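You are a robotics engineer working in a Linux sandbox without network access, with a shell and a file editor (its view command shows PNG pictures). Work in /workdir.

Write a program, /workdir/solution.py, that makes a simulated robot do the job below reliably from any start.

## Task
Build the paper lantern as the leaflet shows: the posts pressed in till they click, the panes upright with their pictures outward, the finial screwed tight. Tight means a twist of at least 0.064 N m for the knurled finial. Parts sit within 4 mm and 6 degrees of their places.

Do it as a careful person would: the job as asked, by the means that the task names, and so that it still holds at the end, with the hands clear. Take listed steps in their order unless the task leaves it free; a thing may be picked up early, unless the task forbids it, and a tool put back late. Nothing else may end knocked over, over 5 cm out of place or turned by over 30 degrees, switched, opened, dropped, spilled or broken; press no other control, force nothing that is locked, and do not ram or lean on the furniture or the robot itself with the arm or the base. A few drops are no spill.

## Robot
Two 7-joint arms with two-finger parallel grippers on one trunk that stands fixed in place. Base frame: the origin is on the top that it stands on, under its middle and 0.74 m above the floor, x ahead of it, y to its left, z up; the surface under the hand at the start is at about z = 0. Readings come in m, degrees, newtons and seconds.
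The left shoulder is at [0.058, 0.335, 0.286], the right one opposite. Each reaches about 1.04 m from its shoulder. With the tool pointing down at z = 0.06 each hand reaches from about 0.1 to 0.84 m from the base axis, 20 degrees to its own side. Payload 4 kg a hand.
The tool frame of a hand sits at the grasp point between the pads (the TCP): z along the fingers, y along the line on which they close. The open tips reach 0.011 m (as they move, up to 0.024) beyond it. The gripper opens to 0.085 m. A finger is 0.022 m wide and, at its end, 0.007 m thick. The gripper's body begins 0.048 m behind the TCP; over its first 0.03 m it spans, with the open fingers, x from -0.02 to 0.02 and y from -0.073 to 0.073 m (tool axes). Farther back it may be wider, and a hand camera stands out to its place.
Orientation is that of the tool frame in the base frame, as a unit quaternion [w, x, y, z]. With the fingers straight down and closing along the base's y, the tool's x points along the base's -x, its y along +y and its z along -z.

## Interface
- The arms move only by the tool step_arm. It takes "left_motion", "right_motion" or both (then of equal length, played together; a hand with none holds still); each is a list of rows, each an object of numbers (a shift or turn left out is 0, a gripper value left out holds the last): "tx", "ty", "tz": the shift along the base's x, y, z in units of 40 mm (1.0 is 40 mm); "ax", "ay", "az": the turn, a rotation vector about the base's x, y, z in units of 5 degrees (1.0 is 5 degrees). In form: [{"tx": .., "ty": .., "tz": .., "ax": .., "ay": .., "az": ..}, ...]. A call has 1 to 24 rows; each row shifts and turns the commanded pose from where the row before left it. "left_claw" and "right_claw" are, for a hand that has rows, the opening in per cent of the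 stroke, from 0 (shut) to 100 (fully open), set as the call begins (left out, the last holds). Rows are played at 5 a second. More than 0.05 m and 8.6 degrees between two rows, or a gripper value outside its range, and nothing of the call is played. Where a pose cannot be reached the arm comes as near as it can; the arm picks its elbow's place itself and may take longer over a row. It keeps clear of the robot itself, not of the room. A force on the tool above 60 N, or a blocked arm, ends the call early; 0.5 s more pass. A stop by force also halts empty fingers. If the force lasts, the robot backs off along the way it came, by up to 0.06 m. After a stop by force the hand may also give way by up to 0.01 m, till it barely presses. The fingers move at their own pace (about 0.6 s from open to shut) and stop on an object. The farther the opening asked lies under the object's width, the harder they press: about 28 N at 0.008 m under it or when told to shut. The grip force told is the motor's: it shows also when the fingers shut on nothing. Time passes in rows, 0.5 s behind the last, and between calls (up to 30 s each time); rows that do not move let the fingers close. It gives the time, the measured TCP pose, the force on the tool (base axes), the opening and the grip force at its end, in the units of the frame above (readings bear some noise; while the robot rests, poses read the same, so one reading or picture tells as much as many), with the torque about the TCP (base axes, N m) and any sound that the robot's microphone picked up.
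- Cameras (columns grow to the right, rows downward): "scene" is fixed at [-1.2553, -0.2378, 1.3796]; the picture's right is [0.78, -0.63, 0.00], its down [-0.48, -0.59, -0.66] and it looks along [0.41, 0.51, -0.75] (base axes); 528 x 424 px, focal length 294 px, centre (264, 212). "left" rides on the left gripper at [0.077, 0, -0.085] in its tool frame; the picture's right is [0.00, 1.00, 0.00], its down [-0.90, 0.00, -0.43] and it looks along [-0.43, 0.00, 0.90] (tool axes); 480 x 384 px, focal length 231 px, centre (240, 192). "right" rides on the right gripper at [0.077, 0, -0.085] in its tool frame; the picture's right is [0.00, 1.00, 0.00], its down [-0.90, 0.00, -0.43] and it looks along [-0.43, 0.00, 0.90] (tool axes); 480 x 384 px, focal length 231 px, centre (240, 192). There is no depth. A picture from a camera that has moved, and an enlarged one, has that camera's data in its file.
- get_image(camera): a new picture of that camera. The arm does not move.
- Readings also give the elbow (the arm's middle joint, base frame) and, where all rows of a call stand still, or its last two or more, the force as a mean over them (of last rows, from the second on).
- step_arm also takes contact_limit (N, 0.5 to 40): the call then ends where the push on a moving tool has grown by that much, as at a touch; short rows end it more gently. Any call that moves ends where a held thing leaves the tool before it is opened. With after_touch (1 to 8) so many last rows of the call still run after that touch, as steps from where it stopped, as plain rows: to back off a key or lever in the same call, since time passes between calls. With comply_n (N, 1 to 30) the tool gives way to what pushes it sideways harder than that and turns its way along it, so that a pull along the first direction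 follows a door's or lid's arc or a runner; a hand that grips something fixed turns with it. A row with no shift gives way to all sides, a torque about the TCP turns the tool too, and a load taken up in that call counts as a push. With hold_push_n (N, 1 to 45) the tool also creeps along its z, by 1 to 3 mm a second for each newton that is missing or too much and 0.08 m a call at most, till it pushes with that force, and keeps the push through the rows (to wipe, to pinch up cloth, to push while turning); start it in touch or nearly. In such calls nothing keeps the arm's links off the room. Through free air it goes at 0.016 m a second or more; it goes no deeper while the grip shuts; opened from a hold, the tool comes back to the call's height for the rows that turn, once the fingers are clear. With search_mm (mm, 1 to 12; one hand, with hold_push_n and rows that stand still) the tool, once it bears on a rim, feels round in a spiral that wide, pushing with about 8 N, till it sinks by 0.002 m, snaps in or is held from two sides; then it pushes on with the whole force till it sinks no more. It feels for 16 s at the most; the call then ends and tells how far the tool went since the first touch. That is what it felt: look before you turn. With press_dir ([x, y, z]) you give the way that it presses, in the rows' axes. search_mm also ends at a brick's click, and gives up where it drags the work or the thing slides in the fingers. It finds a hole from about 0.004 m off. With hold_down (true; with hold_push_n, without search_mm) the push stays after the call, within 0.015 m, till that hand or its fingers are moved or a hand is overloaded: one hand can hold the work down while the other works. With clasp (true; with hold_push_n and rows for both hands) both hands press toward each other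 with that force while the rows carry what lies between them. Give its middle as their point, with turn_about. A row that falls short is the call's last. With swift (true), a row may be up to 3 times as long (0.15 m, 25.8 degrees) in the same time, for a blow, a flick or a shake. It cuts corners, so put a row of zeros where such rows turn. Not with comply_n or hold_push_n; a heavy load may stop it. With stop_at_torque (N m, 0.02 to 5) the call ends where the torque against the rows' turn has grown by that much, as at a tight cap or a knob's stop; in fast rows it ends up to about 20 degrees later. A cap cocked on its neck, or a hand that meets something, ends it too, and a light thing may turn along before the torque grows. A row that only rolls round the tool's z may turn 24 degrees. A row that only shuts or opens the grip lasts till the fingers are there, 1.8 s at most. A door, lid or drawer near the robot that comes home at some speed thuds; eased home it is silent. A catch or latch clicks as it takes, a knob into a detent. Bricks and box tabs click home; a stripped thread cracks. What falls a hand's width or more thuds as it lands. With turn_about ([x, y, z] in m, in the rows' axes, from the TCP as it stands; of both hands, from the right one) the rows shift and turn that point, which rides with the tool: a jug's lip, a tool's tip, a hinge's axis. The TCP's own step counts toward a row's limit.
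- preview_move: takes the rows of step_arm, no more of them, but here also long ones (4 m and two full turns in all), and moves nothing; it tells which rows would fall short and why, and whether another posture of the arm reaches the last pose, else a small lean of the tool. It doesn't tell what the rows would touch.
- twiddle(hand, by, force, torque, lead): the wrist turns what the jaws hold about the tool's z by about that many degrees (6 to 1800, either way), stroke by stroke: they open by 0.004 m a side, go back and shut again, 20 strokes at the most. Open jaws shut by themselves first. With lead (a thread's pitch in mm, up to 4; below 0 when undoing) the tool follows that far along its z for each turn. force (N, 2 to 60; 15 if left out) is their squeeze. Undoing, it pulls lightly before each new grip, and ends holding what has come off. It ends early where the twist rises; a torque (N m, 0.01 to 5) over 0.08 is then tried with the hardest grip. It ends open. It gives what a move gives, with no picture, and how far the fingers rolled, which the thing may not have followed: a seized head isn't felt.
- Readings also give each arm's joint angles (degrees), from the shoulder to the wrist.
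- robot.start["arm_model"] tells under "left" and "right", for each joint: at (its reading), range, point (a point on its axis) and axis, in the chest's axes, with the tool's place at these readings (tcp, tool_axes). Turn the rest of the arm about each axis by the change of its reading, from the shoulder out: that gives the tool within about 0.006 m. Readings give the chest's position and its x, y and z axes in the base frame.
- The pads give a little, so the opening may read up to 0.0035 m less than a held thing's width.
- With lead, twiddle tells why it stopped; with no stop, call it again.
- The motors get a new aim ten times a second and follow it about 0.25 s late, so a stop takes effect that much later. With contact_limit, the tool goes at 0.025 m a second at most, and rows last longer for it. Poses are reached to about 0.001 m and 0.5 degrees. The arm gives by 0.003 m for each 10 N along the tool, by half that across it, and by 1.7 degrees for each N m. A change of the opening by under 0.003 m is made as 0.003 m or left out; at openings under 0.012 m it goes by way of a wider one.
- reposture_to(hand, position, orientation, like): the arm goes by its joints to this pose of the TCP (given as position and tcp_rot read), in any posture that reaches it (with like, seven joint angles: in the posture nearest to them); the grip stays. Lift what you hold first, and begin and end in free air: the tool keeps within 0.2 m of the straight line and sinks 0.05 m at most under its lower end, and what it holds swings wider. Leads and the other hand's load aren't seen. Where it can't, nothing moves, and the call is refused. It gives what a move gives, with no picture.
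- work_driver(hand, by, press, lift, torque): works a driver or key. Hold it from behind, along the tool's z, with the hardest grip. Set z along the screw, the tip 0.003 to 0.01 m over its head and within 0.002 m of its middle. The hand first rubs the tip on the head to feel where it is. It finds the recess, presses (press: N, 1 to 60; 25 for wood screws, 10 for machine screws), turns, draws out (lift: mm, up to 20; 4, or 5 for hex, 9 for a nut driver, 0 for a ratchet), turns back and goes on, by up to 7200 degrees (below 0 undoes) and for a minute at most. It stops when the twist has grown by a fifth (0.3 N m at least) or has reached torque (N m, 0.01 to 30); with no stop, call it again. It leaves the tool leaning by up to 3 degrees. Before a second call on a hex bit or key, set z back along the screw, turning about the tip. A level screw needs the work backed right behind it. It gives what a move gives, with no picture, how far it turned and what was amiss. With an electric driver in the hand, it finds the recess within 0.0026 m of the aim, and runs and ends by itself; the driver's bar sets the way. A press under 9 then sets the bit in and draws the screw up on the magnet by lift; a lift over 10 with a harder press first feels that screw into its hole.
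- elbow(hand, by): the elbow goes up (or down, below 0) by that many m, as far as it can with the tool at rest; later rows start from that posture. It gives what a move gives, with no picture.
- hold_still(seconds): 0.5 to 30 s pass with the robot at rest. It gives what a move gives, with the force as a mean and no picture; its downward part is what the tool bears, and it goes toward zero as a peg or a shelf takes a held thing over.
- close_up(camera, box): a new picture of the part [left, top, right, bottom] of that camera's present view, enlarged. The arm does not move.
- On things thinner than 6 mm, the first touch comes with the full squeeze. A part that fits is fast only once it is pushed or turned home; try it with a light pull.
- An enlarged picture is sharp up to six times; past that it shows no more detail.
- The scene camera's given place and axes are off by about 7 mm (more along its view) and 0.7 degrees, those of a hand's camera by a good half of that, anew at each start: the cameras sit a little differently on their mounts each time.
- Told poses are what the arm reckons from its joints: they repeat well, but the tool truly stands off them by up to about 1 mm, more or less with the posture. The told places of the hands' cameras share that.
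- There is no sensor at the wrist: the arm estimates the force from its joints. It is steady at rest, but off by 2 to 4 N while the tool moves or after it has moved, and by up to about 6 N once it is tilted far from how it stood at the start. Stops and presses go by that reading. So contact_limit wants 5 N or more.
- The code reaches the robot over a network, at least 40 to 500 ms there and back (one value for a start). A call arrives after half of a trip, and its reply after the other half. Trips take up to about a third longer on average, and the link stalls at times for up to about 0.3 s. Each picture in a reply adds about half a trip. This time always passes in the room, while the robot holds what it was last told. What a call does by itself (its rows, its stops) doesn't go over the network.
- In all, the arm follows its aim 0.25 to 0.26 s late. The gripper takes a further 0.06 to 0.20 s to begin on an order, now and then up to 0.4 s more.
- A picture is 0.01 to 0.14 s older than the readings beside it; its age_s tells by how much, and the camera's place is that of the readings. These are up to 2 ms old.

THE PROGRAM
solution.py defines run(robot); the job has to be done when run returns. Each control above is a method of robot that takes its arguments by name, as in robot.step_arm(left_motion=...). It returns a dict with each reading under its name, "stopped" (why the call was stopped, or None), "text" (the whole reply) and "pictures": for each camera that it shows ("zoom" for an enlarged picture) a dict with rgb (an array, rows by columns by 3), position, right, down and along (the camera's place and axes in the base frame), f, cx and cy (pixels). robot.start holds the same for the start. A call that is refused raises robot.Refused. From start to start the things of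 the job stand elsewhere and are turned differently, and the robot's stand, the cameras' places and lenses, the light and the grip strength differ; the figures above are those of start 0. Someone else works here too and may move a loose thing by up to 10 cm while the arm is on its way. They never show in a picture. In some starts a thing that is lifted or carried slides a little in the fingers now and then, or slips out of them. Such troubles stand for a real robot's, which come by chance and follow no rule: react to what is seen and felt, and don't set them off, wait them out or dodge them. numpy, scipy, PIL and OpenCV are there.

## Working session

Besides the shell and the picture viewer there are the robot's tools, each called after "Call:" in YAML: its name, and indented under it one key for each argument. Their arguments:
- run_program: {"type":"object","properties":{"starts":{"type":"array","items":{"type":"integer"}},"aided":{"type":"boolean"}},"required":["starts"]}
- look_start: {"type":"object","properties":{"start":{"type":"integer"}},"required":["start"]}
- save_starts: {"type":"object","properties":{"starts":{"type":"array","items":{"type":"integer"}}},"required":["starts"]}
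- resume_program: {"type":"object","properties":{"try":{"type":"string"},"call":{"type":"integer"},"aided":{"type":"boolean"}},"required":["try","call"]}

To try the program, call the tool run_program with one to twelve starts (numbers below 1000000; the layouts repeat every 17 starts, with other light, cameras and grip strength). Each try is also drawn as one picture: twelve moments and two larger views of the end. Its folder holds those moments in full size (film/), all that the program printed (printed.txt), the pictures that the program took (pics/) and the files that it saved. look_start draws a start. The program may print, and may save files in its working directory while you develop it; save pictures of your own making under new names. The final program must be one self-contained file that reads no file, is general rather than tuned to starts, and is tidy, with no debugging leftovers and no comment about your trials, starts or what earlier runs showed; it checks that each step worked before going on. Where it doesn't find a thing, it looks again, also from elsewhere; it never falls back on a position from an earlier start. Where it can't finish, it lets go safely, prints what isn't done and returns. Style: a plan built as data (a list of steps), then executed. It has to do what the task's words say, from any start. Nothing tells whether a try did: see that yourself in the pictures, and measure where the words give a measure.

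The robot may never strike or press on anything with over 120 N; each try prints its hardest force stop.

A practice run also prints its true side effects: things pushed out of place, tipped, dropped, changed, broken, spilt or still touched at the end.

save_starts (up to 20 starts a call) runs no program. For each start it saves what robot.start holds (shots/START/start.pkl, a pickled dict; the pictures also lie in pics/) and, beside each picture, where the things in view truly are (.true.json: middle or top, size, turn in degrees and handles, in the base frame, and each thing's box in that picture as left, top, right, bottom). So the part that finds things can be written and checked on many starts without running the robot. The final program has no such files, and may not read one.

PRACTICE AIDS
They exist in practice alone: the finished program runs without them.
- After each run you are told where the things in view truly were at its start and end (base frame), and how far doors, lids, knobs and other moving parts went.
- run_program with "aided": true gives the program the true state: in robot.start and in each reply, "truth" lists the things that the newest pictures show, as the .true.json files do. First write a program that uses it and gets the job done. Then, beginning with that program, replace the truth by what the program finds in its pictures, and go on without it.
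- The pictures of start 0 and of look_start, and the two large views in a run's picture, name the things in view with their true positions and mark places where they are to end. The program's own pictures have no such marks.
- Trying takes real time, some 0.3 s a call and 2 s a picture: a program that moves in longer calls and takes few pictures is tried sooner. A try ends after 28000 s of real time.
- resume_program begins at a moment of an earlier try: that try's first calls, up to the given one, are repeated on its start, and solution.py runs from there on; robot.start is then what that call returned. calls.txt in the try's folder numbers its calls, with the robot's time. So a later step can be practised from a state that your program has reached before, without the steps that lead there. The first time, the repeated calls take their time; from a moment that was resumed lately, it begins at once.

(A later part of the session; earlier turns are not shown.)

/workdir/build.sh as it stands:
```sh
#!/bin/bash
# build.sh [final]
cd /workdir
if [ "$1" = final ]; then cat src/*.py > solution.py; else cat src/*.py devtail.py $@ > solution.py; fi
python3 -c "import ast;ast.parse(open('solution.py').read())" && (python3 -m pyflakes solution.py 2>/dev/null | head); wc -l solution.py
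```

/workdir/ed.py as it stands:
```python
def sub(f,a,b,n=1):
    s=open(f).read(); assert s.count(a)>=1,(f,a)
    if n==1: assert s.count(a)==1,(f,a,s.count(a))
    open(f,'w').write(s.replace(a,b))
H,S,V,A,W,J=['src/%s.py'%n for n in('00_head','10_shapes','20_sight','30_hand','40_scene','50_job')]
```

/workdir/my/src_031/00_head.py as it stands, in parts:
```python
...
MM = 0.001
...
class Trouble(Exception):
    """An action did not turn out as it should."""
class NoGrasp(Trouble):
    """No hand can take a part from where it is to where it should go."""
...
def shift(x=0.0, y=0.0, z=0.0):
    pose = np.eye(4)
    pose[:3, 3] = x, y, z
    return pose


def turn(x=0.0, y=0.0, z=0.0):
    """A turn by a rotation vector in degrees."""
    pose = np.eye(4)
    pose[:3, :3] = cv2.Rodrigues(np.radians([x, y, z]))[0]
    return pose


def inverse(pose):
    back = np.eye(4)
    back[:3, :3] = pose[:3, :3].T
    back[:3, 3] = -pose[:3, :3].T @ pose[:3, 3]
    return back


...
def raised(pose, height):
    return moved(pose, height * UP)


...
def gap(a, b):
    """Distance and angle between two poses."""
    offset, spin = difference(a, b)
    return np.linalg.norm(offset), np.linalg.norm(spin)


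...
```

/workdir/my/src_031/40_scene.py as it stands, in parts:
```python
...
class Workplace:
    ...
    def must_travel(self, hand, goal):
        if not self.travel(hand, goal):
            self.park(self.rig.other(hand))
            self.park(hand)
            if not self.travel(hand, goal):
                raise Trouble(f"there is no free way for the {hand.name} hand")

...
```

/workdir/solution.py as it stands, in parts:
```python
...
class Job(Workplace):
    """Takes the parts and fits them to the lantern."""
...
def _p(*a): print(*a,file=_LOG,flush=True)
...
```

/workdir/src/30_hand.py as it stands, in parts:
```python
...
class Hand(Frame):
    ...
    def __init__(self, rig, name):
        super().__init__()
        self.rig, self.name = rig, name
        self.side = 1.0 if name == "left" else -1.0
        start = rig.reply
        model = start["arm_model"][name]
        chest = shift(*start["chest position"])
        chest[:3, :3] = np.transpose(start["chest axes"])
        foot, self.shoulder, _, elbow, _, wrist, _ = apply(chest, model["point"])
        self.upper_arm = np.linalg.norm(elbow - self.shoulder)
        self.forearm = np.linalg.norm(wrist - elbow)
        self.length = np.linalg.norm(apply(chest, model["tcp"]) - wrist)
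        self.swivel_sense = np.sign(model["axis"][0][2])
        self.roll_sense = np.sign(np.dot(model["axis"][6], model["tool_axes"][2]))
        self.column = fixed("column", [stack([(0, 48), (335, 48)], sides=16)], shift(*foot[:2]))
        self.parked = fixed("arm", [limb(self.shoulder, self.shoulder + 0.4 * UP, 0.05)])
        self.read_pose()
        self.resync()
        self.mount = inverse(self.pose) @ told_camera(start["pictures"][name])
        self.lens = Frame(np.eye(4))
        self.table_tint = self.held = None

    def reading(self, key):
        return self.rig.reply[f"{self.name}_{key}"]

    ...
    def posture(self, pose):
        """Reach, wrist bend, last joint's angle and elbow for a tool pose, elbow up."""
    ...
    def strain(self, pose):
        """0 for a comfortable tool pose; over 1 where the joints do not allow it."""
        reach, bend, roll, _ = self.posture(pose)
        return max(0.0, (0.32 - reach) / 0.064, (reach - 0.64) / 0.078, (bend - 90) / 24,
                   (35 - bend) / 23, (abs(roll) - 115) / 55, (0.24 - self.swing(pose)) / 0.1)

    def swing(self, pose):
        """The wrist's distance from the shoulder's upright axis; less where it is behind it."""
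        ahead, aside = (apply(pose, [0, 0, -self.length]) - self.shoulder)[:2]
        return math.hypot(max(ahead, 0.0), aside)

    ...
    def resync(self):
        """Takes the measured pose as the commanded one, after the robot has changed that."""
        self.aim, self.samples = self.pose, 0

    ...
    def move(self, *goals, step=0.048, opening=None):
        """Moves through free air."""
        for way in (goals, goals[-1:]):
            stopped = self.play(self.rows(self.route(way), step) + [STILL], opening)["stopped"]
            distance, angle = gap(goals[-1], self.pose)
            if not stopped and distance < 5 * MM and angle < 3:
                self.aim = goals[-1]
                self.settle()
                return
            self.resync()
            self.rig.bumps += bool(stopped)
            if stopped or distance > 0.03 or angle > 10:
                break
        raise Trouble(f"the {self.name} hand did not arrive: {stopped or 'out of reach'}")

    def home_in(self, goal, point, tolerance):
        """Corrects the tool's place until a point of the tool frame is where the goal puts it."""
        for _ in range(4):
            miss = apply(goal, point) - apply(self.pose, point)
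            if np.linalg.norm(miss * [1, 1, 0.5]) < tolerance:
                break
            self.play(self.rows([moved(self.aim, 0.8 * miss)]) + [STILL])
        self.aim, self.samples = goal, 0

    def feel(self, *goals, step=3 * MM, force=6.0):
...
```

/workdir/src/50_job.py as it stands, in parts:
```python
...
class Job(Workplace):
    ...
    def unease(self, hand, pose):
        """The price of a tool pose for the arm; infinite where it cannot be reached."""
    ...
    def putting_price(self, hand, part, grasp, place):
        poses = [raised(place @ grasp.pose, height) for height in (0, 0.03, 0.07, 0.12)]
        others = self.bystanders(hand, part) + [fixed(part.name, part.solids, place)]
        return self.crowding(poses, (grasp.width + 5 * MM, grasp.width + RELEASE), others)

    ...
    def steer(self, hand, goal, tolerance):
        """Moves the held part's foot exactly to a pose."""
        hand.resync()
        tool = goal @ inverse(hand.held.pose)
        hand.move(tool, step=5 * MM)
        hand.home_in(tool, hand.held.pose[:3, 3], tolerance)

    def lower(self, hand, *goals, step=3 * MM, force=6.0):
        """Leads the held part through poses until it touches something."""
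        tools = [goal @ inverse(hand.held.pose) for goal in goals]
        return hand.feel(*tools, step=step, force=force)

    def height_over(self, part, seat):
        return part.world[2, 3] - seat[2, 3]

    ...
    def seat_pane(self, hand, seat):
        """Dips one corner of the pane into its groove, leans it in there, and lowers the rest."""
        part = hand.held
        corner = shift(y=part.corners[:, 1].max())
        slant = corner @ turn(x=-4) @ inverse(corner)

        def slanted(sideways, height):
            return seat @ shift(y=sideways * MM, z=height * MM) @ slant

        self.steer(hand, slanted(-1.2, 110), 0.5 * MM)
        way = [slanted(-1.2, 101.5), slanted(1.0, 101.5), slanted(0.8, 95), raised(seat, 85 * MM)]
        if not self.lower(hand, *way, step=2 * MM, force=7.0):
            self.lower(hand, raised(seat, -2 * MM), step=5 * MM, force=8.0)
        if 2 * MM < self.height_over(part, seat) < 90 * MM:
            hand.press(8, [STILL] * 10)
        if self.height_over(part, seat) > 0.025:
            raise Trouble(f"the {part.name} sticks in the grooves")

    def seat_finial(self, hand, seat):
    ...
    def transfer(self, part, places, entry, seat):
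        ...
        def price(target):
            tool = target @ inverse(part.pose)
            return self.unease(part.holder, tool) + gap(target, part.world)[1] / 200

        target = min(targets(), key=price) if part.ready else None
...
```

```bash
cd /workdir; cat > e.py <<'E'
from ed import *
sub(J,'''            tool = target @ inverse(part.pose)
            return self.unease(part.holder, tool) + gap(target, part.world)[1] / 200
''','''            return (self.unease(part.holder, target @ inverse(part.pose))
                    + self.putting_price(part.holder, part, part.grasp, target)
                    + gap(target, part.world)[1] / 200)
''')
sub(W,'''raise Trouble(f"there is no free way for the {hand.name} hand")''','''raise NoGrasp(f"there is no free way for the {hand.name} hand")''')
sub(J,'''        """Dips one corner of the pane into its groove, leans it in there, and lowers the rest."""
        part = hand.held
        corner = shift(y=part.corners[:, 1].max())
        slant = corner @ turn(x=-4) @ inverse(corner)

        def slanted(sideways, height):
            return seat @ shift(y=sideways * MM, z=height * MM) @ slant

        self.steer(hand, slanted(-1.2, 110), 0.5 * MM)
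        way = [slanted(-1.2, 101.5), slanted(1.0, 101.5), slanted(0.8, 95), raised(seat, 85 * MM)]
        if not self.lower(hand, *way, step=2 * MM, force=7.0):
            self.lower(hand, raised(seat, -2 * MM), step=5 * MM, force=8.0)
''','''        """Dips one corner of the pane into its groove, leans it in there, and lowers the rest.

        Where a corner lands on a post, it begins again a little to either side.
        """
        part = hand.held
        corner = shift(y=part.corners[:, 1].max())
        slant = corner @ turn(x=-4) @ inverse(corner)
        for aside in (0.0, 1.5, -1.5):
            aim = seat @ shift(y=aside * MM)
            start, *way = [aim @ shift(y=y * MM, z=z * MM) @ slant
                           for y, z in ((-1.2, 110), (-1.2, 101.5), (1.0, 101.5), (0.8, 95))]
            self.steer(hand, start, 0.5 * MM)
            if not self.lower(hand, *way, raised(aim, 85 * MM), step=2 * MM, force=7.0):
                self.lower(hand, raised(aim, -2 * MM), step=5 * MM, force=8.0)
            if self.height_over(part, seat) < 90 * MM:
                break
''')
sub(A,'''        self.table_tint = self.held = None

''','''        self.table_tint = self.held = None
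        self.missed = []

''')
sub(A,'''        reach, bend, roll, _ = self.posture(pose)
        return max(0.0, (0.32 - reach) / 0.064, (reach - 0.64) / 0.078, (bend - 90) / 24,
                   (35 - bend) / 23, (abs(roll) - 115) / 55, (0.24 - self.swing(pose)) / 0.1)
''','''        reach, bend, roll, _ = self.posture(pose)
        strain = max(0.0, (0.32 - reach) / 0.064, (reach - 0.64) / 0.078, (bend - 90) / 24,
                     (35 - bend) / 23, (abs(roll) - 115) / 55, (0.24 - self.swing(pose)) / 0.1)
        return strain + 0.25 * sum(np.less(gap(pose, goal), (0.08, 10)).all() for goal in self.missed)
''')
sub(A,'''        """0 for a comfortable tool pose; over 1 where the joints do not allow it."""
''','''        """0 for a comfortable tool pose; over 1 where the joints do not allow it.

        It grows each time that the arm falls short of a pose like this one.
        """
''')
sub(A,'''            if stopped or distance > 0.03 or angle > 10:
                break
        raise Trouble(f"the {self.name} hand did not arrive: {stopped or 'out of reach'}")
''','''            if stopped:
                raise Trouble(f"the {self.name} hand was {stopped}")
            if distance > 0.03 or angle > 10:
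                break
        self.fall_short(goals[-1])

    def fall_short(self, goal):
        self.resync()
        self.missed.append(goal)
        raise Trouble(f"the {self.name} hand does not get to where it should")
''')
sub(A,'''            if np.linalg.norm(miss * [1, 1, 0.5]) < tolerance:
                break
''','''            if np.linalg.norm(miss * [1, 1, 0.5]) < tolerance:
                break
            if np.linalg.norm(miss) > 0.015:
                self.fall_short(goal)
''')
E
python3 e.py; grep -h "home_in" runs/0[123]*/log.txt | python3 -c "
import sys,re,numpy as np
v=[]
for l in sys.stdin:
    m=re.findall(r'\[([^\]]*)\]',l)
    a=np.array(m[0].split(),float); v.append(np.linalg.norm(a))
v=np.array(v); print(len(v), np.percentile(v,[50,90,99]), np.sort(v)[-15:])
"; awk 'length>100' src/*.py; grep -h "stopped in row\|blocked" runs/0[23]*/log.txt | sed 's/.*J[-0-9,]* //' | sed 's/row [0-9]*/row N/; s/[0-9]* N/x N/' | cut -c1-200 | sort | uniq -c | sort -rn | head -20
```

```text
2090 [0.73484692 1.23693169 1.93386853] [ 2.06881609  2.08566536  2.1         2.11187121  2.11187121  2.12132034
  2.33452351  2.33666429  2.37697286  2.49198716  2.76043475  3.04795013
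  4.64865572  4.6593991  44.58261993]
        return strain + 0.25 * sum(np.less(gap(pose, goal), (0.08, 10)).all() for goal in self.missed)
    249 stopped in rowx N (right hand): the force on the tool changed by as much as was asked; the commanded pose now lies on the row's line, as far along as the tool got
    220 stopped in rowx N (left hand): the force on the tool changed by as much as was asked; the commanded pose now lies on the row's line, as far along as the tool got
     19 stopped in rowx N (right hand): the held thing left the tool; the commanded pose is now the measured one
     14 stopped in rowx N (left hand): the held thing left the tool; the commanded pose is now the measured one
      4 heard: thud | stopped in rowx N (left hand): the held thing left the tool; the commanded pose is now the measured one
      2 heard: thud | stopped in rowx N (right hand): the held thing left the tool; the commanded pose is now the measured one
      1 the right tool went since the first touch: [0.0006, -0.001, -0.0095] | stopped in rowx N (right hand): it sank and bears again, or is held from two sides; the commanded pose is now the measured one
      1 the right tool went since the first touch: [0.0001, 0.0002, -0.0095] | stopped in rowx N (right hand): it sank and bears again, or is held from two sides; the commanded pose is now the measured one
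      1 the right tool went since the first touch: [0.0001, -0.0026, -0.0095] | stopped in rowx N (right hand): it sank and bears again, or is held from two sides; the commanded pose is now the measured one
      1 the right tool went since the first touch: [0.0, -0.0021, -0.0095] | stopped in rowx N (right hand): it sank and bears again, or is held from two sides; the commanded pose is now the measured one
      1 the right tool went since the first touch: [-0.0005, -0.0015, -0.011] | heard: snap | stopped in rowx N (right hand): it sank and bears again, or is held from two sides; the commanded pose is now the 
      1 stops so far: 5, the hardest at x N | stopped in row N (right hand): the force on the tool passed its limit at 96 N (the readings are from after the stop); the commanded pose is now the measured one
      1 stops so far: 4, the hardest at x N | stopped in row N (right hand): the force on the tool passed its limit at 74 N (the readings are from after the stop); the commanded pose is now the measured one
      1 stops so far: 3, the hardest at x N | stopped in row N (right hand): the force on the tool passed its limit at 74 N (the readings are from after the stop); the commanded pose is now the measured one
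      1 stops so far: 2, the hardest at x N | stopped in row N (right hand): the force on the tool passed its limit at 70 N (the readings are from after the stop); the commanded pose is now the measured one
      1 stops so far: 2, the hardest at x N | stopped in row N (right hand): the force on the tool changed by as much as was asked (hand on the other arm); the commanded pose now lies on the row's line, as fa
      1 stops so far: 1, the hardest at x N | stopped in row N (right hand): the force on the tool passed its limit at 75 N (the readings are from after the stop); the commanded pose is now the measured one
      1 stops so far: 1 | stopped in rowx N (right hand): the arm was blocked (arm near the robot's body); the commanded pose is now the measured one
      1 heard: thud | stops so far: 2, the hardest at x N | stopped in row N (right hand): the force on the tool passed its limit at 60 N (the readings are from after the stop) (hand on the other arm); the co
      1 heard: snap | stopped in rowx N (right hand): the force on the tool changed by as much as was asked; the commanded pose now lies on the row's line, as far along as the tool got
```

```bash
cd /workdir; cat > e.py <<'E'
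from ed import *
sub(A,'''        return strain + 0.25 * sum(np.less(gap(pose, goal), (0.08, 10)).all() for goal in self.missed)
''','''        gaps = [gap(pose, goal) for goal in self.missed]
        return strain + 0.25 * sum(distance < 0.08 and angle < 10 for distance, angle in gaps)
''')
sub(A,'''if np.linalg.norm(miss) > 0.015:''','''if np.linalg.norm(miss) > 0.01:''')
E
python3 e.py; cat > my/x_bias.py <<'E'

_sp=Job.seat_pane; _K=[0]
def _seat(self,hand,seat):
    e=[(0,2.6),(0,-2.6),(0,3.2),(0,-3.2)][_K[0]%4]; _K[0]+=1
    _p('   BIAS',e); _sp(self,hand,seat@shift(e[0]*MM,e[1]*MM))
Job.seat_pane=_seat
E
./build.sh my/x_bias.py; python3 -m pyflakes solution.py | head
```

```text
2797 solution.py
python3.13: No module named pyflakes
```

Call:
run_program:
  starts: [234,245]
  aided: true

```text
start 234: the program ran to its end; ended at 1098 s after 580 calls; force stops 0; side effects: none; picture: runs/032_start234/film.png
truly, at the start (base frame, m): battery tea light middle [0.37, 0.046, 0.019], turned -123.0 degrees; star pane middle [0.259, 0.411, 0.058], turned -107.0 degrees; moon pane middle [0.187, 0.432, 0.058], turned -107.0 degrees; house pane middle [0.231, 0.298, 0.058], turned -107.0 degrees; lantern roof middle [0.334, -0.174, 0.029], turned -88.0 degrees; grooved post middle [0.157, -0.019, 0.069], turned -118.0 degrees; grooved post middle [0.21, -0.047, 0.069], turned -118.0 degrees; knurled finial middle [0.379, 0.119, 0.012], turned -10.0 degrees; folded pink t-shirt middle [0.489, 0.435, 0.031], turned 91.0 degrees; folded pink t-shirt middle [0.49, 0.443, 0.01], turned 89.0 degrees; leaflet middle [0.554, 0.08, 0.133], turned -90.0 degrees; lantern base middle [0.25, 0.1, 0.013], turned -90.0 degrees; post rack middle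 [0.169, -0.06, 0.011], turned -118.0 degrees; pane rack middle [0.206, 0.366, 0.011], turned -107.0 degrees; pink t-shirt middle [0.479, 0.783, 0.03], its own corners (two of the hem, then the upper outer ends) [[0.514, 0.772, 0.002], [0.504, 0.714, 0.002], [0.523, 0.751, 0.023], [0.444, 0.783, 0.002]], the middle of its top edge [0.446, 0.72, 0.002], 21% lying open
truly, at the end (base frame, m): battery tea light middle [0.251, 0.1, 0.039], turned -122.0 degrees; star pane middle [0.206, 0.1, 0.078], turned -89.0 degrees; tree pane middle [0.251, 0.055, 0.078], turned 1.0 degrees; moon pane middle [0.25, 0.145, 0.078], turned -179.0 degrees; house pane middle [0.295, 0.1, 0.078], turned 91.0 degrees; lantern roof middle [0.25, 0.1, 0.153], turned -88.0 degrees; grooved post middle [0.294, 0.145, 0.073], turned -89.0 degrees; grooved post middle [0.296, 0.055, 0.073], turned -89.0 degrees; grooved post middle [0.204, 0.144, 0.073], turned -89.0 degrees; grooved post middle [0.206, 0.054, 0.073], turned -89.0 degrees; knurled finial middle [0.25, 0.1, 0.188], turned -69.0 degrees; teal pen cap middle [0.451, -0.574, 0.036], turned 90.0 degrees; leaflet middle [0.246, -0.785, 0.133], turned 90.0 degrees; folded pink t-shirt middle [0.489, 0.435, 0.031], turned 91.0 degrees; brass ring middle [0.51, -0.574, 0.016], turned 90.0 degrees; peg board middle [0.48, -0.6, 0.012], turned 90.0 degrees
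sliding in the moon pane: the moon pane sticks in the grooves
sliding in the moon pane: the moon pane sticks in the grooves
The lantern is built.

start 245: the program ran to its end; ended at 1102 s after 542 calls; force stops 0; side effects: none; picture: runs/032_start245/film.png
truly, at the start (base frame, m): battery tea light middle [0.38, -0.123, 0.019], turned 150.0 degrees; star pane middle [0.278, 0.317, 0.058], turned -58.0 degrees; tree pane middle [0.276, 0.179, 0.058], turned -58.0 degrees; moon pane middle [0.215, 0.278, 0.058], turned -58.0 degrees; house pane middle [0.344, 0.221, 0.058], turned -58.0 degrees; lantern roof middle [0.424, -0.25, 0.029], turned -83.0 degrees; grooved post middle [0.253, -0.238, 0.069], turned -107.0 degrees; grooved post middle [0.31, -0.256, 0.069], turned -107.0 degrees; grooved post middle [0.235, -0.295, 0.069], turned -107.0 degrees; grooved post middle [0.292, -0.313, 0.069], turned -107.0 degrees; leaflet middle [0.604, -0.02, 0.133], turned -90.0 degrees; lantern base middle [0.3, 0.0, 0.013], turned -90.0 degrees; pane rack middle [0.277, 0.248, 0.011], turned -58.0 degrees; folded pink t-shirt middle [0.539, 0.335, 0.031], turned 91.0 degrees; folded pink t-shirt middle [0.54, 0.344, 0.01], turned 89.0 degrees; post rack middle [0.272, -0.275, 0.011], turned -107.0 degrees
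truly, at the end (base frame, m): battery tea light middle [0.3, -0.001, 0.039], turned -179.0 degrees; star pane middle [0.255, -0.001, 0.078], turned -90.0 degrees; tree pane middle [0.299, -0.045, 0.078], turned 0.0 degrees; moon pane middle [0.299, 0.045, 0.078], turned -180.0 degrees; house pane middle [0.344, -0.001, 0.078], turned 90.0 degrees; lantern roof middle [0.299, 0.0, 0.153], turned -89.0 degrees; grooved post middle [0.255, -0.045, 0.073], turned -90.0 degrees; grooved post middle [0.255, 0.045, 0.073], turned -90.0 degrees; grooved post middle [0.345, -0.045, 0.073], turned -91.0 degrees; grooved post middle [0.345, 0.045, 0.073], turned -90.0 degrees; knurled finial middle [0.299, 0.0, 0.188], turned -103.0 degrees; teal pen cap middle [0.501, -0.674, 0.036], turned 90.0 degrees
pressing in post 1: the post has left the fingers
sliding in the house pane: the house pane sticks in the grooves
sliding in the moon pane: the moon pane sticks in the grooves
The lantern is built.
```

```bash
cd /workdir; for s in 234 245; do echo == $s; awk '/BIAS/{f=1} /fit[0-9]|STEP/{f=0} f' runs/032_start$s/log.txt | grep -v home_in | sed 's/J[-0-9,]* / /; s/the force on the tool changed.*//' | cut -c1-150; done | head -130
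```

```text
== 234
   BIAS (0, 2.6)
      #308 t511.1 step r n4  P[294.4, 94.4, 240.3] F[-1.1, -0.6, -0.6] w2.4/25  
      #309 t513.7 step r n19 {'contact_limit': 7.0} P[294.8, 93.6, 233.5] F[-1.4, 0.6, 0.8] w2.4/25  stopped in row 10 (right hand): 
      #310 t514.9 step r n3  P[293.8, 91.3, 239.0] F[-0.4, -1.3, -1.4] w2.4/25  
      #311 t515.9 step r n2  P[294.0, 92.6, 239.9] F[-0.3, -1.0, -1.2] w2.4/25  
      #312 t518.5 step r n19 {'contact_limit': 7.0} P[294.1, 92.0, 234.3] F[0.1, 1.2, -0.2] w2.4/25  stopped in row 10 (right hand): 
      #313 t519.7 step r n3  P[294.5, 93.3, 239.1] F[-0.1, -0.2, -1.2] w2.4/25  
      #314 t520.7 step r n2  P[295.1, 97.0, 239.6] F[-0.3, -0.3, -0.4] w2.4/25  
      #315 t525.1 step r n19 {'contact_limit': 7.0} P[294.9, 102.6, 212.4] F[-0.9, 0.2, 0.1] w2.4/25  
      #316 t530.1 step r n18 {'contact_limit': 8.0} P[294.7, 102.9, 126.3] F[-0.5, -1.1, 2.3] w2.4/24  
      #317 t531.7 step r n4 {'right_claw': 19.3} P[294.3, 103.1, 125.0] F[-0.1, -0.5, 0.0] w16.0/0  
      #318 t533.5 step r n6  P[294.3, 103.2, 188.3] F[0.2, -0.8, -0.7] w16.0/0  
   BIAS (0, -2.6)
      #341 t564.2 step l n4  P[257.5, 145.3, 235.0] F[0.1, 2.0, -0.1] w2.4/25  
      #342 t565.3 step l n2  P[257.5, 145.2, 235.2] F[0.2, 2.0, -0.2] w2.4/25  
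      #343 t566.3 step l n2  P[256.7, 144.5, 235.2] F[0.7, 1.9, 0.2] w2.4/25  
      #344 t567.3 step l n2  P[256.0, 145.5, 235.1] F[1.0, 1.1, 0.0] w2.4/25  
      #345 t568.3 step l n2  P[256.8, 146.0, 236.0] F[0.3, 0.6, -0.4] w2.4/25  
      #346 t572.9 step l n19 {'contact_limit': 7.0} P[253.9, 145.1, 210.8] F[2.8, 3.1, -0.1] w2.4/25  stopped in row 19 (left hand): 
      #347 t575.5 step l n10 {'hold_push_n': 8} P[253.9, 145.6, 201.1] F[2.4, 0.2, 1.9] w2.4/25  
   TROUBLE t576 the moon pane sticks in the grooves
      #349 t577.2 step l n5  P[253.1, 146.0, 255.9] F[1.8, 1.6, -1.3] w2.4/25  
      #351 t578.4 step l n2  P[255.4, 144.4, 265.5] F[1.7, 1.2, -1.5] w2.4/25  
   BIAS (0, 3.2)
      #357 t584.6 step l n4  P[263.4, 145.0, 234.7] F[-0.3, 1.5, 1.2] w2.4/25  
      #358 t585.6 step l n2  P[264.5, 146.1, 234.6] F[-0.3, 1.5, 1.4] w2.4/25  
      #359 t587.3 step l n19 {'contact_limit': 7.0} P[263.9, 146.0, 230.2] F[0.4, 1.1, 2.1] w2.4/25  stopped in row 6 (left hand): 
      #360 t588.4 step l n2  P[266.4, 146.1, 234.5] F[-0.1, 2.0, 1.2] w2.4/25  
      #361 t589.4 step l n2  P[265.7, 146.8, 234.2] F[-0.3, 1.6, 1.3] w2.4/25  
      #362 t590.4 step l n2  P[265.0, 146.0, 235.1] F[0.2, 1.9, 1.2] w2.4/25  
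      #363 t591.4 step l n2  P[264.8, 146.2, 234.0] F[0.3, 1.4, 2.0] w2.4/25  
      #364 t592.4 step l n2  P[266.2, 145.9, 234.9] F[0.3, 1.5, 2.1] w2.4/26  
      #365 t594.1 step l n19 {'contact_limit': 7.0} P[266.3, 145.9, 230.8] F[0.7, 2.3, 3.6] w2.4/25  stopped in row 5 (left hand): 
      #366 t595.3 step l n3  P[262.9, 146.4, 234.5] F[1.6, 1.7, 0.6] w2.4/25  
      #367 t597.0 step l n19 {'contact_limit': 7.0} P[262.1, 146.9, 229.1] F[1.5, 3.0, 3.2] w2.4/25  stopped in row 5 (left hand): 
   TROUBLE t597 the moon pane sticks in the grooves
      #369 t598.3 step l n3  P[262.6, 146.2, 256.9] F[0.8, 2.5, -1.0] w2.4/25  
      #371 t599.5 step l n2  P[256.2, 146.3, 265.1] F[2.1, 1.8, -0.9] w2.4/25  
   BIAS (0, -3.2)
      #377 t605.2 step l n3  P[256.9, 144.5, 235.3] F[3.3, 1.3, 0.9] w2.4/25  
      #378 t606.3 step l n2  P[257.1, 146.0, 234.3] F[3.0, 1.3, 1.3] w2.4/25  
      #379 t607.3 step l n2  P[257.9, 146.6, 234.1] F[2.5, 0.5, 1.3] w2.4/25  
      #380 t611.7 step l n19 {'contact_limit': 7.0} P[253.2, 146.9, 208.0] F[1.7, 1.7, 2.5] w2.4/25  
      #381 t616.3 step l n18 {'contact_limit': 8.0} P[253.5, 146.1, 123.2] F[1.9, -2.1, 2.5] w2.4/25  stopped in row 18 (left hand): 
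      #382 t618.1 step l n4 {'left_claw': 19.3} P[253.2, 146.8, 122.8] F[0.5, 1.1, 1.7] w16.0/0  
      #383 t619.9 step l n6  P[253.1, 147.0, 188.5] F[0.4, 1.4, 0.1] w16.0/0  
   BIAS (0, 2.6)
      #406 t651.5 step l n4  P[204.6, 78.6, 244.5] F[0.7, 0.4, 0.6] w2.4/25  
      #407 t652.5 step l n2  P[204.9, 80.1, 245.8] F[0.3, -0.1, 0.0] w2.4/25  
      #408 t653.5 step l n2  P[205.5, 79.5, 245.4] F[0.3, 0.2, -0.1] w2.4/25  
      #409 t654.5 step l n2  P[204.8, 78.7, 245.4] F[0.7, 0.3, -0.1] w2.4/25  
      #410 t655.5 step l n2  P[204.1, 79.5, 244.8] F[0.6, 0.3, 0.2] w2.4/25  
      #411 t657.5 step l n19 {'contact_limit': 7.0} P[204.0, 79.5, 238.7] F[0.5, 0.9, 2.9] w2.4/25  stopped in row 7 (left hand): 
      #412 t658.7 step l n3  P[205.0, 78.1, 242.4] F[0.6, 1.3, -0.8] w2.4/25  
      #413 t659.7 step l n2  P[205.3, 77.9, 244.6] F[0.8, 0.5, -0.9] w2.4/25  
      #414 t661.5 step l n19 {'contact_limit': 7.0} P[205.5, 77.1, 239.7] F[1.6, 0.3, 0.9] w2.4/25  stopped in row 6 (left hand): 
      #415 t662.7 step l n3  P[204.7, 80.6, 245.1] F[1.3, -1.2, -1.3] w2.4/25  
      #416 t667.1 step l n19 {'contact_limit': 7.0} P[205.5, 87.2, 217.7] F[2.1, -0.5, 1.7] w2.4/25  
      #417 t671.3 step l n18 {'contact_limit': 8.0} P[205.0, 87.4, 132.4] F[0.2, 1.1, 6.8] w2.4/25  
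      #418 t673.6 step l n4 {'left_claw': 19.3} P[205.0, 87.4, 132.3] F[2.3, -1.6, 3.2] w16.0/0  
      #419 t675.2 step l n5  P[205.5, 86.6, 186.1] F[2.0, 0.9, -0.5] w16.0/0  
   grasp tree pane right pick (205.3 99.3 126.7|y90.5 t179.6) strain 0.00 place (250.7 54.8 127.2|y0.5 t179.6) strain 0.00 cpu0.8
      #421 t682.4 step l n24  P[364.0, 549.1, 412.3] F[1.3, 0.8, 0.5] w16.0/0  
      #422 t683.4 step l n2  P[370.9, 569.0, 420.0] F[0.2, 0.5, -0.5] w16.0/0  
      #424 t687.6 step r n17 {'right_claw': 28.7} P[203.9, 99.2, 196.4] F[0.6, -1.4, -0.6] w24.5/0  
   BIAS (0, -2.6)
      #441 t709.7 step r n4  P[247.1, 55.5, 239.8] F[0.6, -1.8, -0.5] w2.4/25  
      #442 t710.7 step r n2  P[245.5, 56.0, 238.8] F[0.4, -1.4, -0.8] w2.4/25  
      #443 t711.7 step r n2  P[246.1, 54.9, 239.9] F[0.2, -0.9, -0.8] w2.4/25  
      #444 t716.2 step r n19 {'contact_limit': 7.0} P[251.6, 55.4, 213.5] F[-5.0, -1.1, 2.2] w2.4/25  
      #445 t720.4 step r n18 {'contact_limit': 8.0} P[251.8, 55.3, 127.3] F[-3.7, -0.8, 2.6] w2.4/25  
      #446 t722.6 step r n4 {'right_claw': 19.3} P[251.7, 55.4, 127.2] F[0.2, -0.5, 0.8] w16.0/0  
      #447 t724.2 step r n5  P[253.7, 54.3, 185.5] F[-0.9, -1.4, -0.2] w16.0/0  
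   BIAS (0, 3.2)
      #470 t752.3 step r n4  P[205.0, 97.9, 240.9] F[-0.9, -1.1, 0.0] w2.4/25  
      #471 t753.3 step r n2  P[205.1, 97.9, 242.0] F[-1.0, -0.8, -0.1] w2.4/25  
      #472 t754.3 step r n2  P[204.9, 96.4, 242.0] F[-1.0, -0.5, 0.3] w2.4/25  
      #473 t755.3 step r n2  P[204.4, 97.3, 241.8] F[-0.7, -0.5, 0.3] w2.4/25  
      #474 t756.3 step r n2  P[205.0, 98.0, 241.7] F[-0.6, -0.6, 0.4] w2.4/26  
      #475 t758.5 step r n19 {'contact_limit': 7.0} P[204.8, 99.4, 235.6] F[0.0, -0.8, 0.6] w2.4/24  stopped in row 8 (right hand): 
      #476 t759.8 step r n3  P[205.6, 100.0, 241.7] F[-0.3, -0.8, -0.4] w2.4/24  
      #477 t760.8 step r n2  P[204.6, 99.0, 242.2] F[-0.3, -0.7, -0.6] w2.4/25  
      #478 t761.9 step r n2  P[205.5, 98.1, 240.8] F[-0.7, -1.1, -0.5] w2.4/25  
      #479 t762.9 step r n2  P[204.8, 99.3, 241.9] F[-0.6, -1.3, -0.4] w2.4/25  
      #480 t763.9 step r n2  P[205.3, 98.3, 241.5] F[-0.7, -1.3, -0.4] w2.4/24  
      #481 t766.2 step r n19 {'contact_limit': 7.0} P[205.2, 100.5, 235.3] F[0.1, -1.3, 0.4] w2.4/25  stopped in row 8 (right hand): 
      #482 t767.4 step r n3  P[205.3, 96.0, 242.1] F[0.3, -1.2, -1.0] w2.4/25  
      #483 t768.4 step r n2  P[205.3, 96.1, 241.9] F[0.2, -1.1, -0.9] w2.4/25  
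      #484 t769.5 step r n2  P[205.3, 96.1, 241.9] F[0.4, -1.2, -1.0] w2.4/24  
      #485 t770.5 step r n2  P[204.3, 95.6, 240.9] F[0.1, -1.3, -0.4] w2.4/25  
      #486 t771.5 step r n2  P[205.9, 95.3, 242.0] F[-0.2, -1.2, 0.0] w2.4/25  
      #487 t775.9 step r n19 {'contact_limit': 7.0} P[205.8, 89.0, 213.3] F[-1.1, -1.4, 0.6] w2.4/25  
      #488 t780.1 step r n18 {'contact_limit': 8.0} P[205.7, 88.9, 127.3] F[-1.4, -1.5, 0.9] w2.4/25  
      #489 t781.8 step r n4 {'right_claw': 19.3} P[206.7, 89.5, 127.4] F[-0.3, -1.1, -0.3] w16.0/0  
      #490 t783.6 step r n6  P[205.8, 89.0, 188.6] F[-0.7, -0.7, -0.5] w16.0/0  
== 245
   BIAS (0, 2.6)
      #306 t550.3 step l n4  P[345.7, -7.2, 239.9] F[-0.2, 1.3, -0.6] w2.4/24  
      #307 t551.5 step l n2  P[344.3, -7.4, 239.8] F[-0.1, 1.1, -1.7] w2.4/24  
      #308 t552.6 step l n2  P[345.2, -5.9, 239.9] F[-0.3, 0.4, -0.6] w2.4/24  
      #309 t553.7 step l n2  P[345.4, -7.0, 239.9] F[-0.4, 0.8, -0.5] w2.4/24  
      #310 t556.3 step l n19 {'contact_limit': 7.0} P[345.7, -7.9, 232.1] F[-0.4, 2.5, 0.8] w2.4/24  stopped in row 9 (left hand): 
      #311 t557.7 step l n3  P[343.7, -9.7, 239.7] F[0.4, 0.8, -1.3] w2.4/24  
      #312 t558.8 step l n2  P[344.2, -8.2, 239.2] F[0.0, 1.0, -1.1] w2.4/24  
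      #313 t559.9 step l n2  P[345.2, -7.2, 240.4] F[0.6, 1.0, -1.6] w2.4/24  
      #314 t561.0 step l n2  P[345.0, -7.1, 239.0] F[1.0, 1.0, -1.0] w2.4/24  
      #315 t562.2 step l n2  P[344.1, -7.3, 240.2] F[0.2, 0.2, -0.9] w2.4/24  
      #316 t564.9 step l n19 {'contact_limit': 7.0} P[344.4, -8.7, 232.6] F[0.7, 2.0, 0.2] w2.4/24  stopped in row 10 (left hand): 
      #317 t566.2 step l n3  P[344.7, -6.7, 239.8] F[-0.3, 0.5, -1.0] w2.4/24  
      #318 t567.4 step l n2  P[345.3, -4.7, 239.3] F[0.5, 0.6, -1.3] w2.4/24  
      #319 t568.6 step l n2  P[344.1, -5.1, 240.4] F[0.1, -0.2, -0.9] w2.4/24  
      #320 t569.7 step l n2  P[345.1, -4.7, 239.1] F[-0.1, -0.4, -1.2] w2.4/24  
      #321 t572.5 step l n19 {'contact_limit': 7.0} P[345.1, -6.3, 231.4] F[-0.3, 1.5, -0.8] w2.4/24  stopped in row 10 (left hand): 
   TROUBLE t572 the house pane sticks in the grooves
      #323 t574.4 step l n4  P[345.4, -6.9, 261.2] F[0.6, -0.7, -0.9] w2.4/24  
      #325 t575.8 step l n2  P[344.4, 1.3, 270.5] F[0.3, -0.1, -0.3] w2.4/24  
   BIAS (0, -2.6)
      #331 t583.1 step l n4  P[345.0, -1.5, 238.6] F[0.2, -0.3, 0.4] w2.4/24  
      #332 t584.3 step l n2  P[345.8, -0.9, 239.8] F[-0.2, 1.1, -1.2] w2.4/24  
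      #333 t588.8 step l n19 {'contact_limit': 7.0} P[345.5, 3.0, 212.5] F[1.1, -2.1, 0.6] w2.4/24  
      #334 t593.2 step l n18 {'contact_limit': 8.0} P[345.5, 2.3, 126.6] F[0.2, -3.1, 1.0] w2.4/24  
      #335 t594.9 step l n4 {'left_claw': 19.3} P[345.4, 3.3, 125.6] F[0.1, 0.7, -1.1] w15.9/0  
      #336 t596.9 step l n6  P[345.2, 3.7, 186.9] F[1.2, 1.1, -0.1] w15.9/0  
   BIAS (0, 3.2)
      #360 t632.8 step r n3  P[306.1, 45.2, 242.5] F[-0.7, 0.0, 0.9] w2.4/24  
      #361 t635.1 step r n19 {'contact_limit': 7.0} P[306.1, 45.4, 236.4] F[-0.7, -0.1, 4.1] w2.4/24  stopped in row 7 (right hand): 
      #362 t636.4 step r n3  P[307.8, 44.6, 240.1] F[-0.7, 0.0, -0.4] w2.4/24  
      #363 t637.5 step r n2  P[307.3, 45.3, 242.5] F[-0.2, -0.5, -1.0] w2.4/24  
      #364 t639.4 step r n19 {'contact_limit': 7.0} P[307.5, 45.7, 237.4] F[-1.2, 0.2, 2.5] w2.4/24  stopped in row 6 (right hand): 
```

```bash
cd /workdir; cat > e.py <<'E'
from ed import *
sub(J,'((-1.2, 110), (-1.2, 101.5), (1.0, 101.5), (0.8, 95))','((-2.2, 110), (-2.2, 101.5), (0.8, 101.5), (0.6, 95))')
sub(J,'(0.0, 1.5, -1.5)','(0.0, -1.5, 1.5)')
E
python3 e.py; ./build.sh; cp -r src my/src_033; cat chk.py
```

```text
2791 solution.py
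# chk.py RUN : judge the tries of a run from their logged truth
import sys,glob,pickle,numpy as np,re,os
def wrap(a,p=360): return (a+p/2)%p-p/2
for d in sorted(glob.glob('runs/%s_start*'%sys.argv[1])):
    L=open(d+'/log.txt').read(); T=pickle.load(open(d+'/truth.pkl','rb'))
    last=lambda n:T[n][max(T[n])] if n in T else None
    b=last('lantern base'); out=[]
    if b:
        b=b[0]; c=np.array(b['centre']); yaw=b['yaw']
        R=np.array([[np.cos(np.radians(yaw+90)),-np.sin(np.radians(yaw+90)),0],[np.sin(np.radians(yaw+90)),np.cos(np.radians(yaw+90)),0],[0,0,1]])
        for n,p,y in(('star pane',(-.045,0,.078),0),('tree pane',(0,-.045,.078),90),('house pane',(.045,0,.078),180),('moon pane',(0,.045,.078),-90),('battery tea light',(0,0,.039),None),('lantern roof',(0,0,.153),None),('knurled finial',(0,0,.188),None)):
            t=last(n)[0]; e=np.linalg.norm(np.array(t['centre'])-c*[1,1,0]-R@p)
            if e>.003 or t.get('tilt',0)>4 or (y is not None and abs(wrap(t['yaw']-yaw-y))>4): out.append('%s e%.0f y%s t%s'%(n,e*1000,t['yaw'],t.get('tilt')))
    tr=[l.split(None,2)[2][:60] for l in L.split('\n') if 'TROUBLE' in l and 'no hand can take' not in l]
    print(os.path.basename(d),'L%d'%(int(d.split('start')[1])%17),re.findall(r'END (\S+)',L),'OK' if not out else out,tr[:6])
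```

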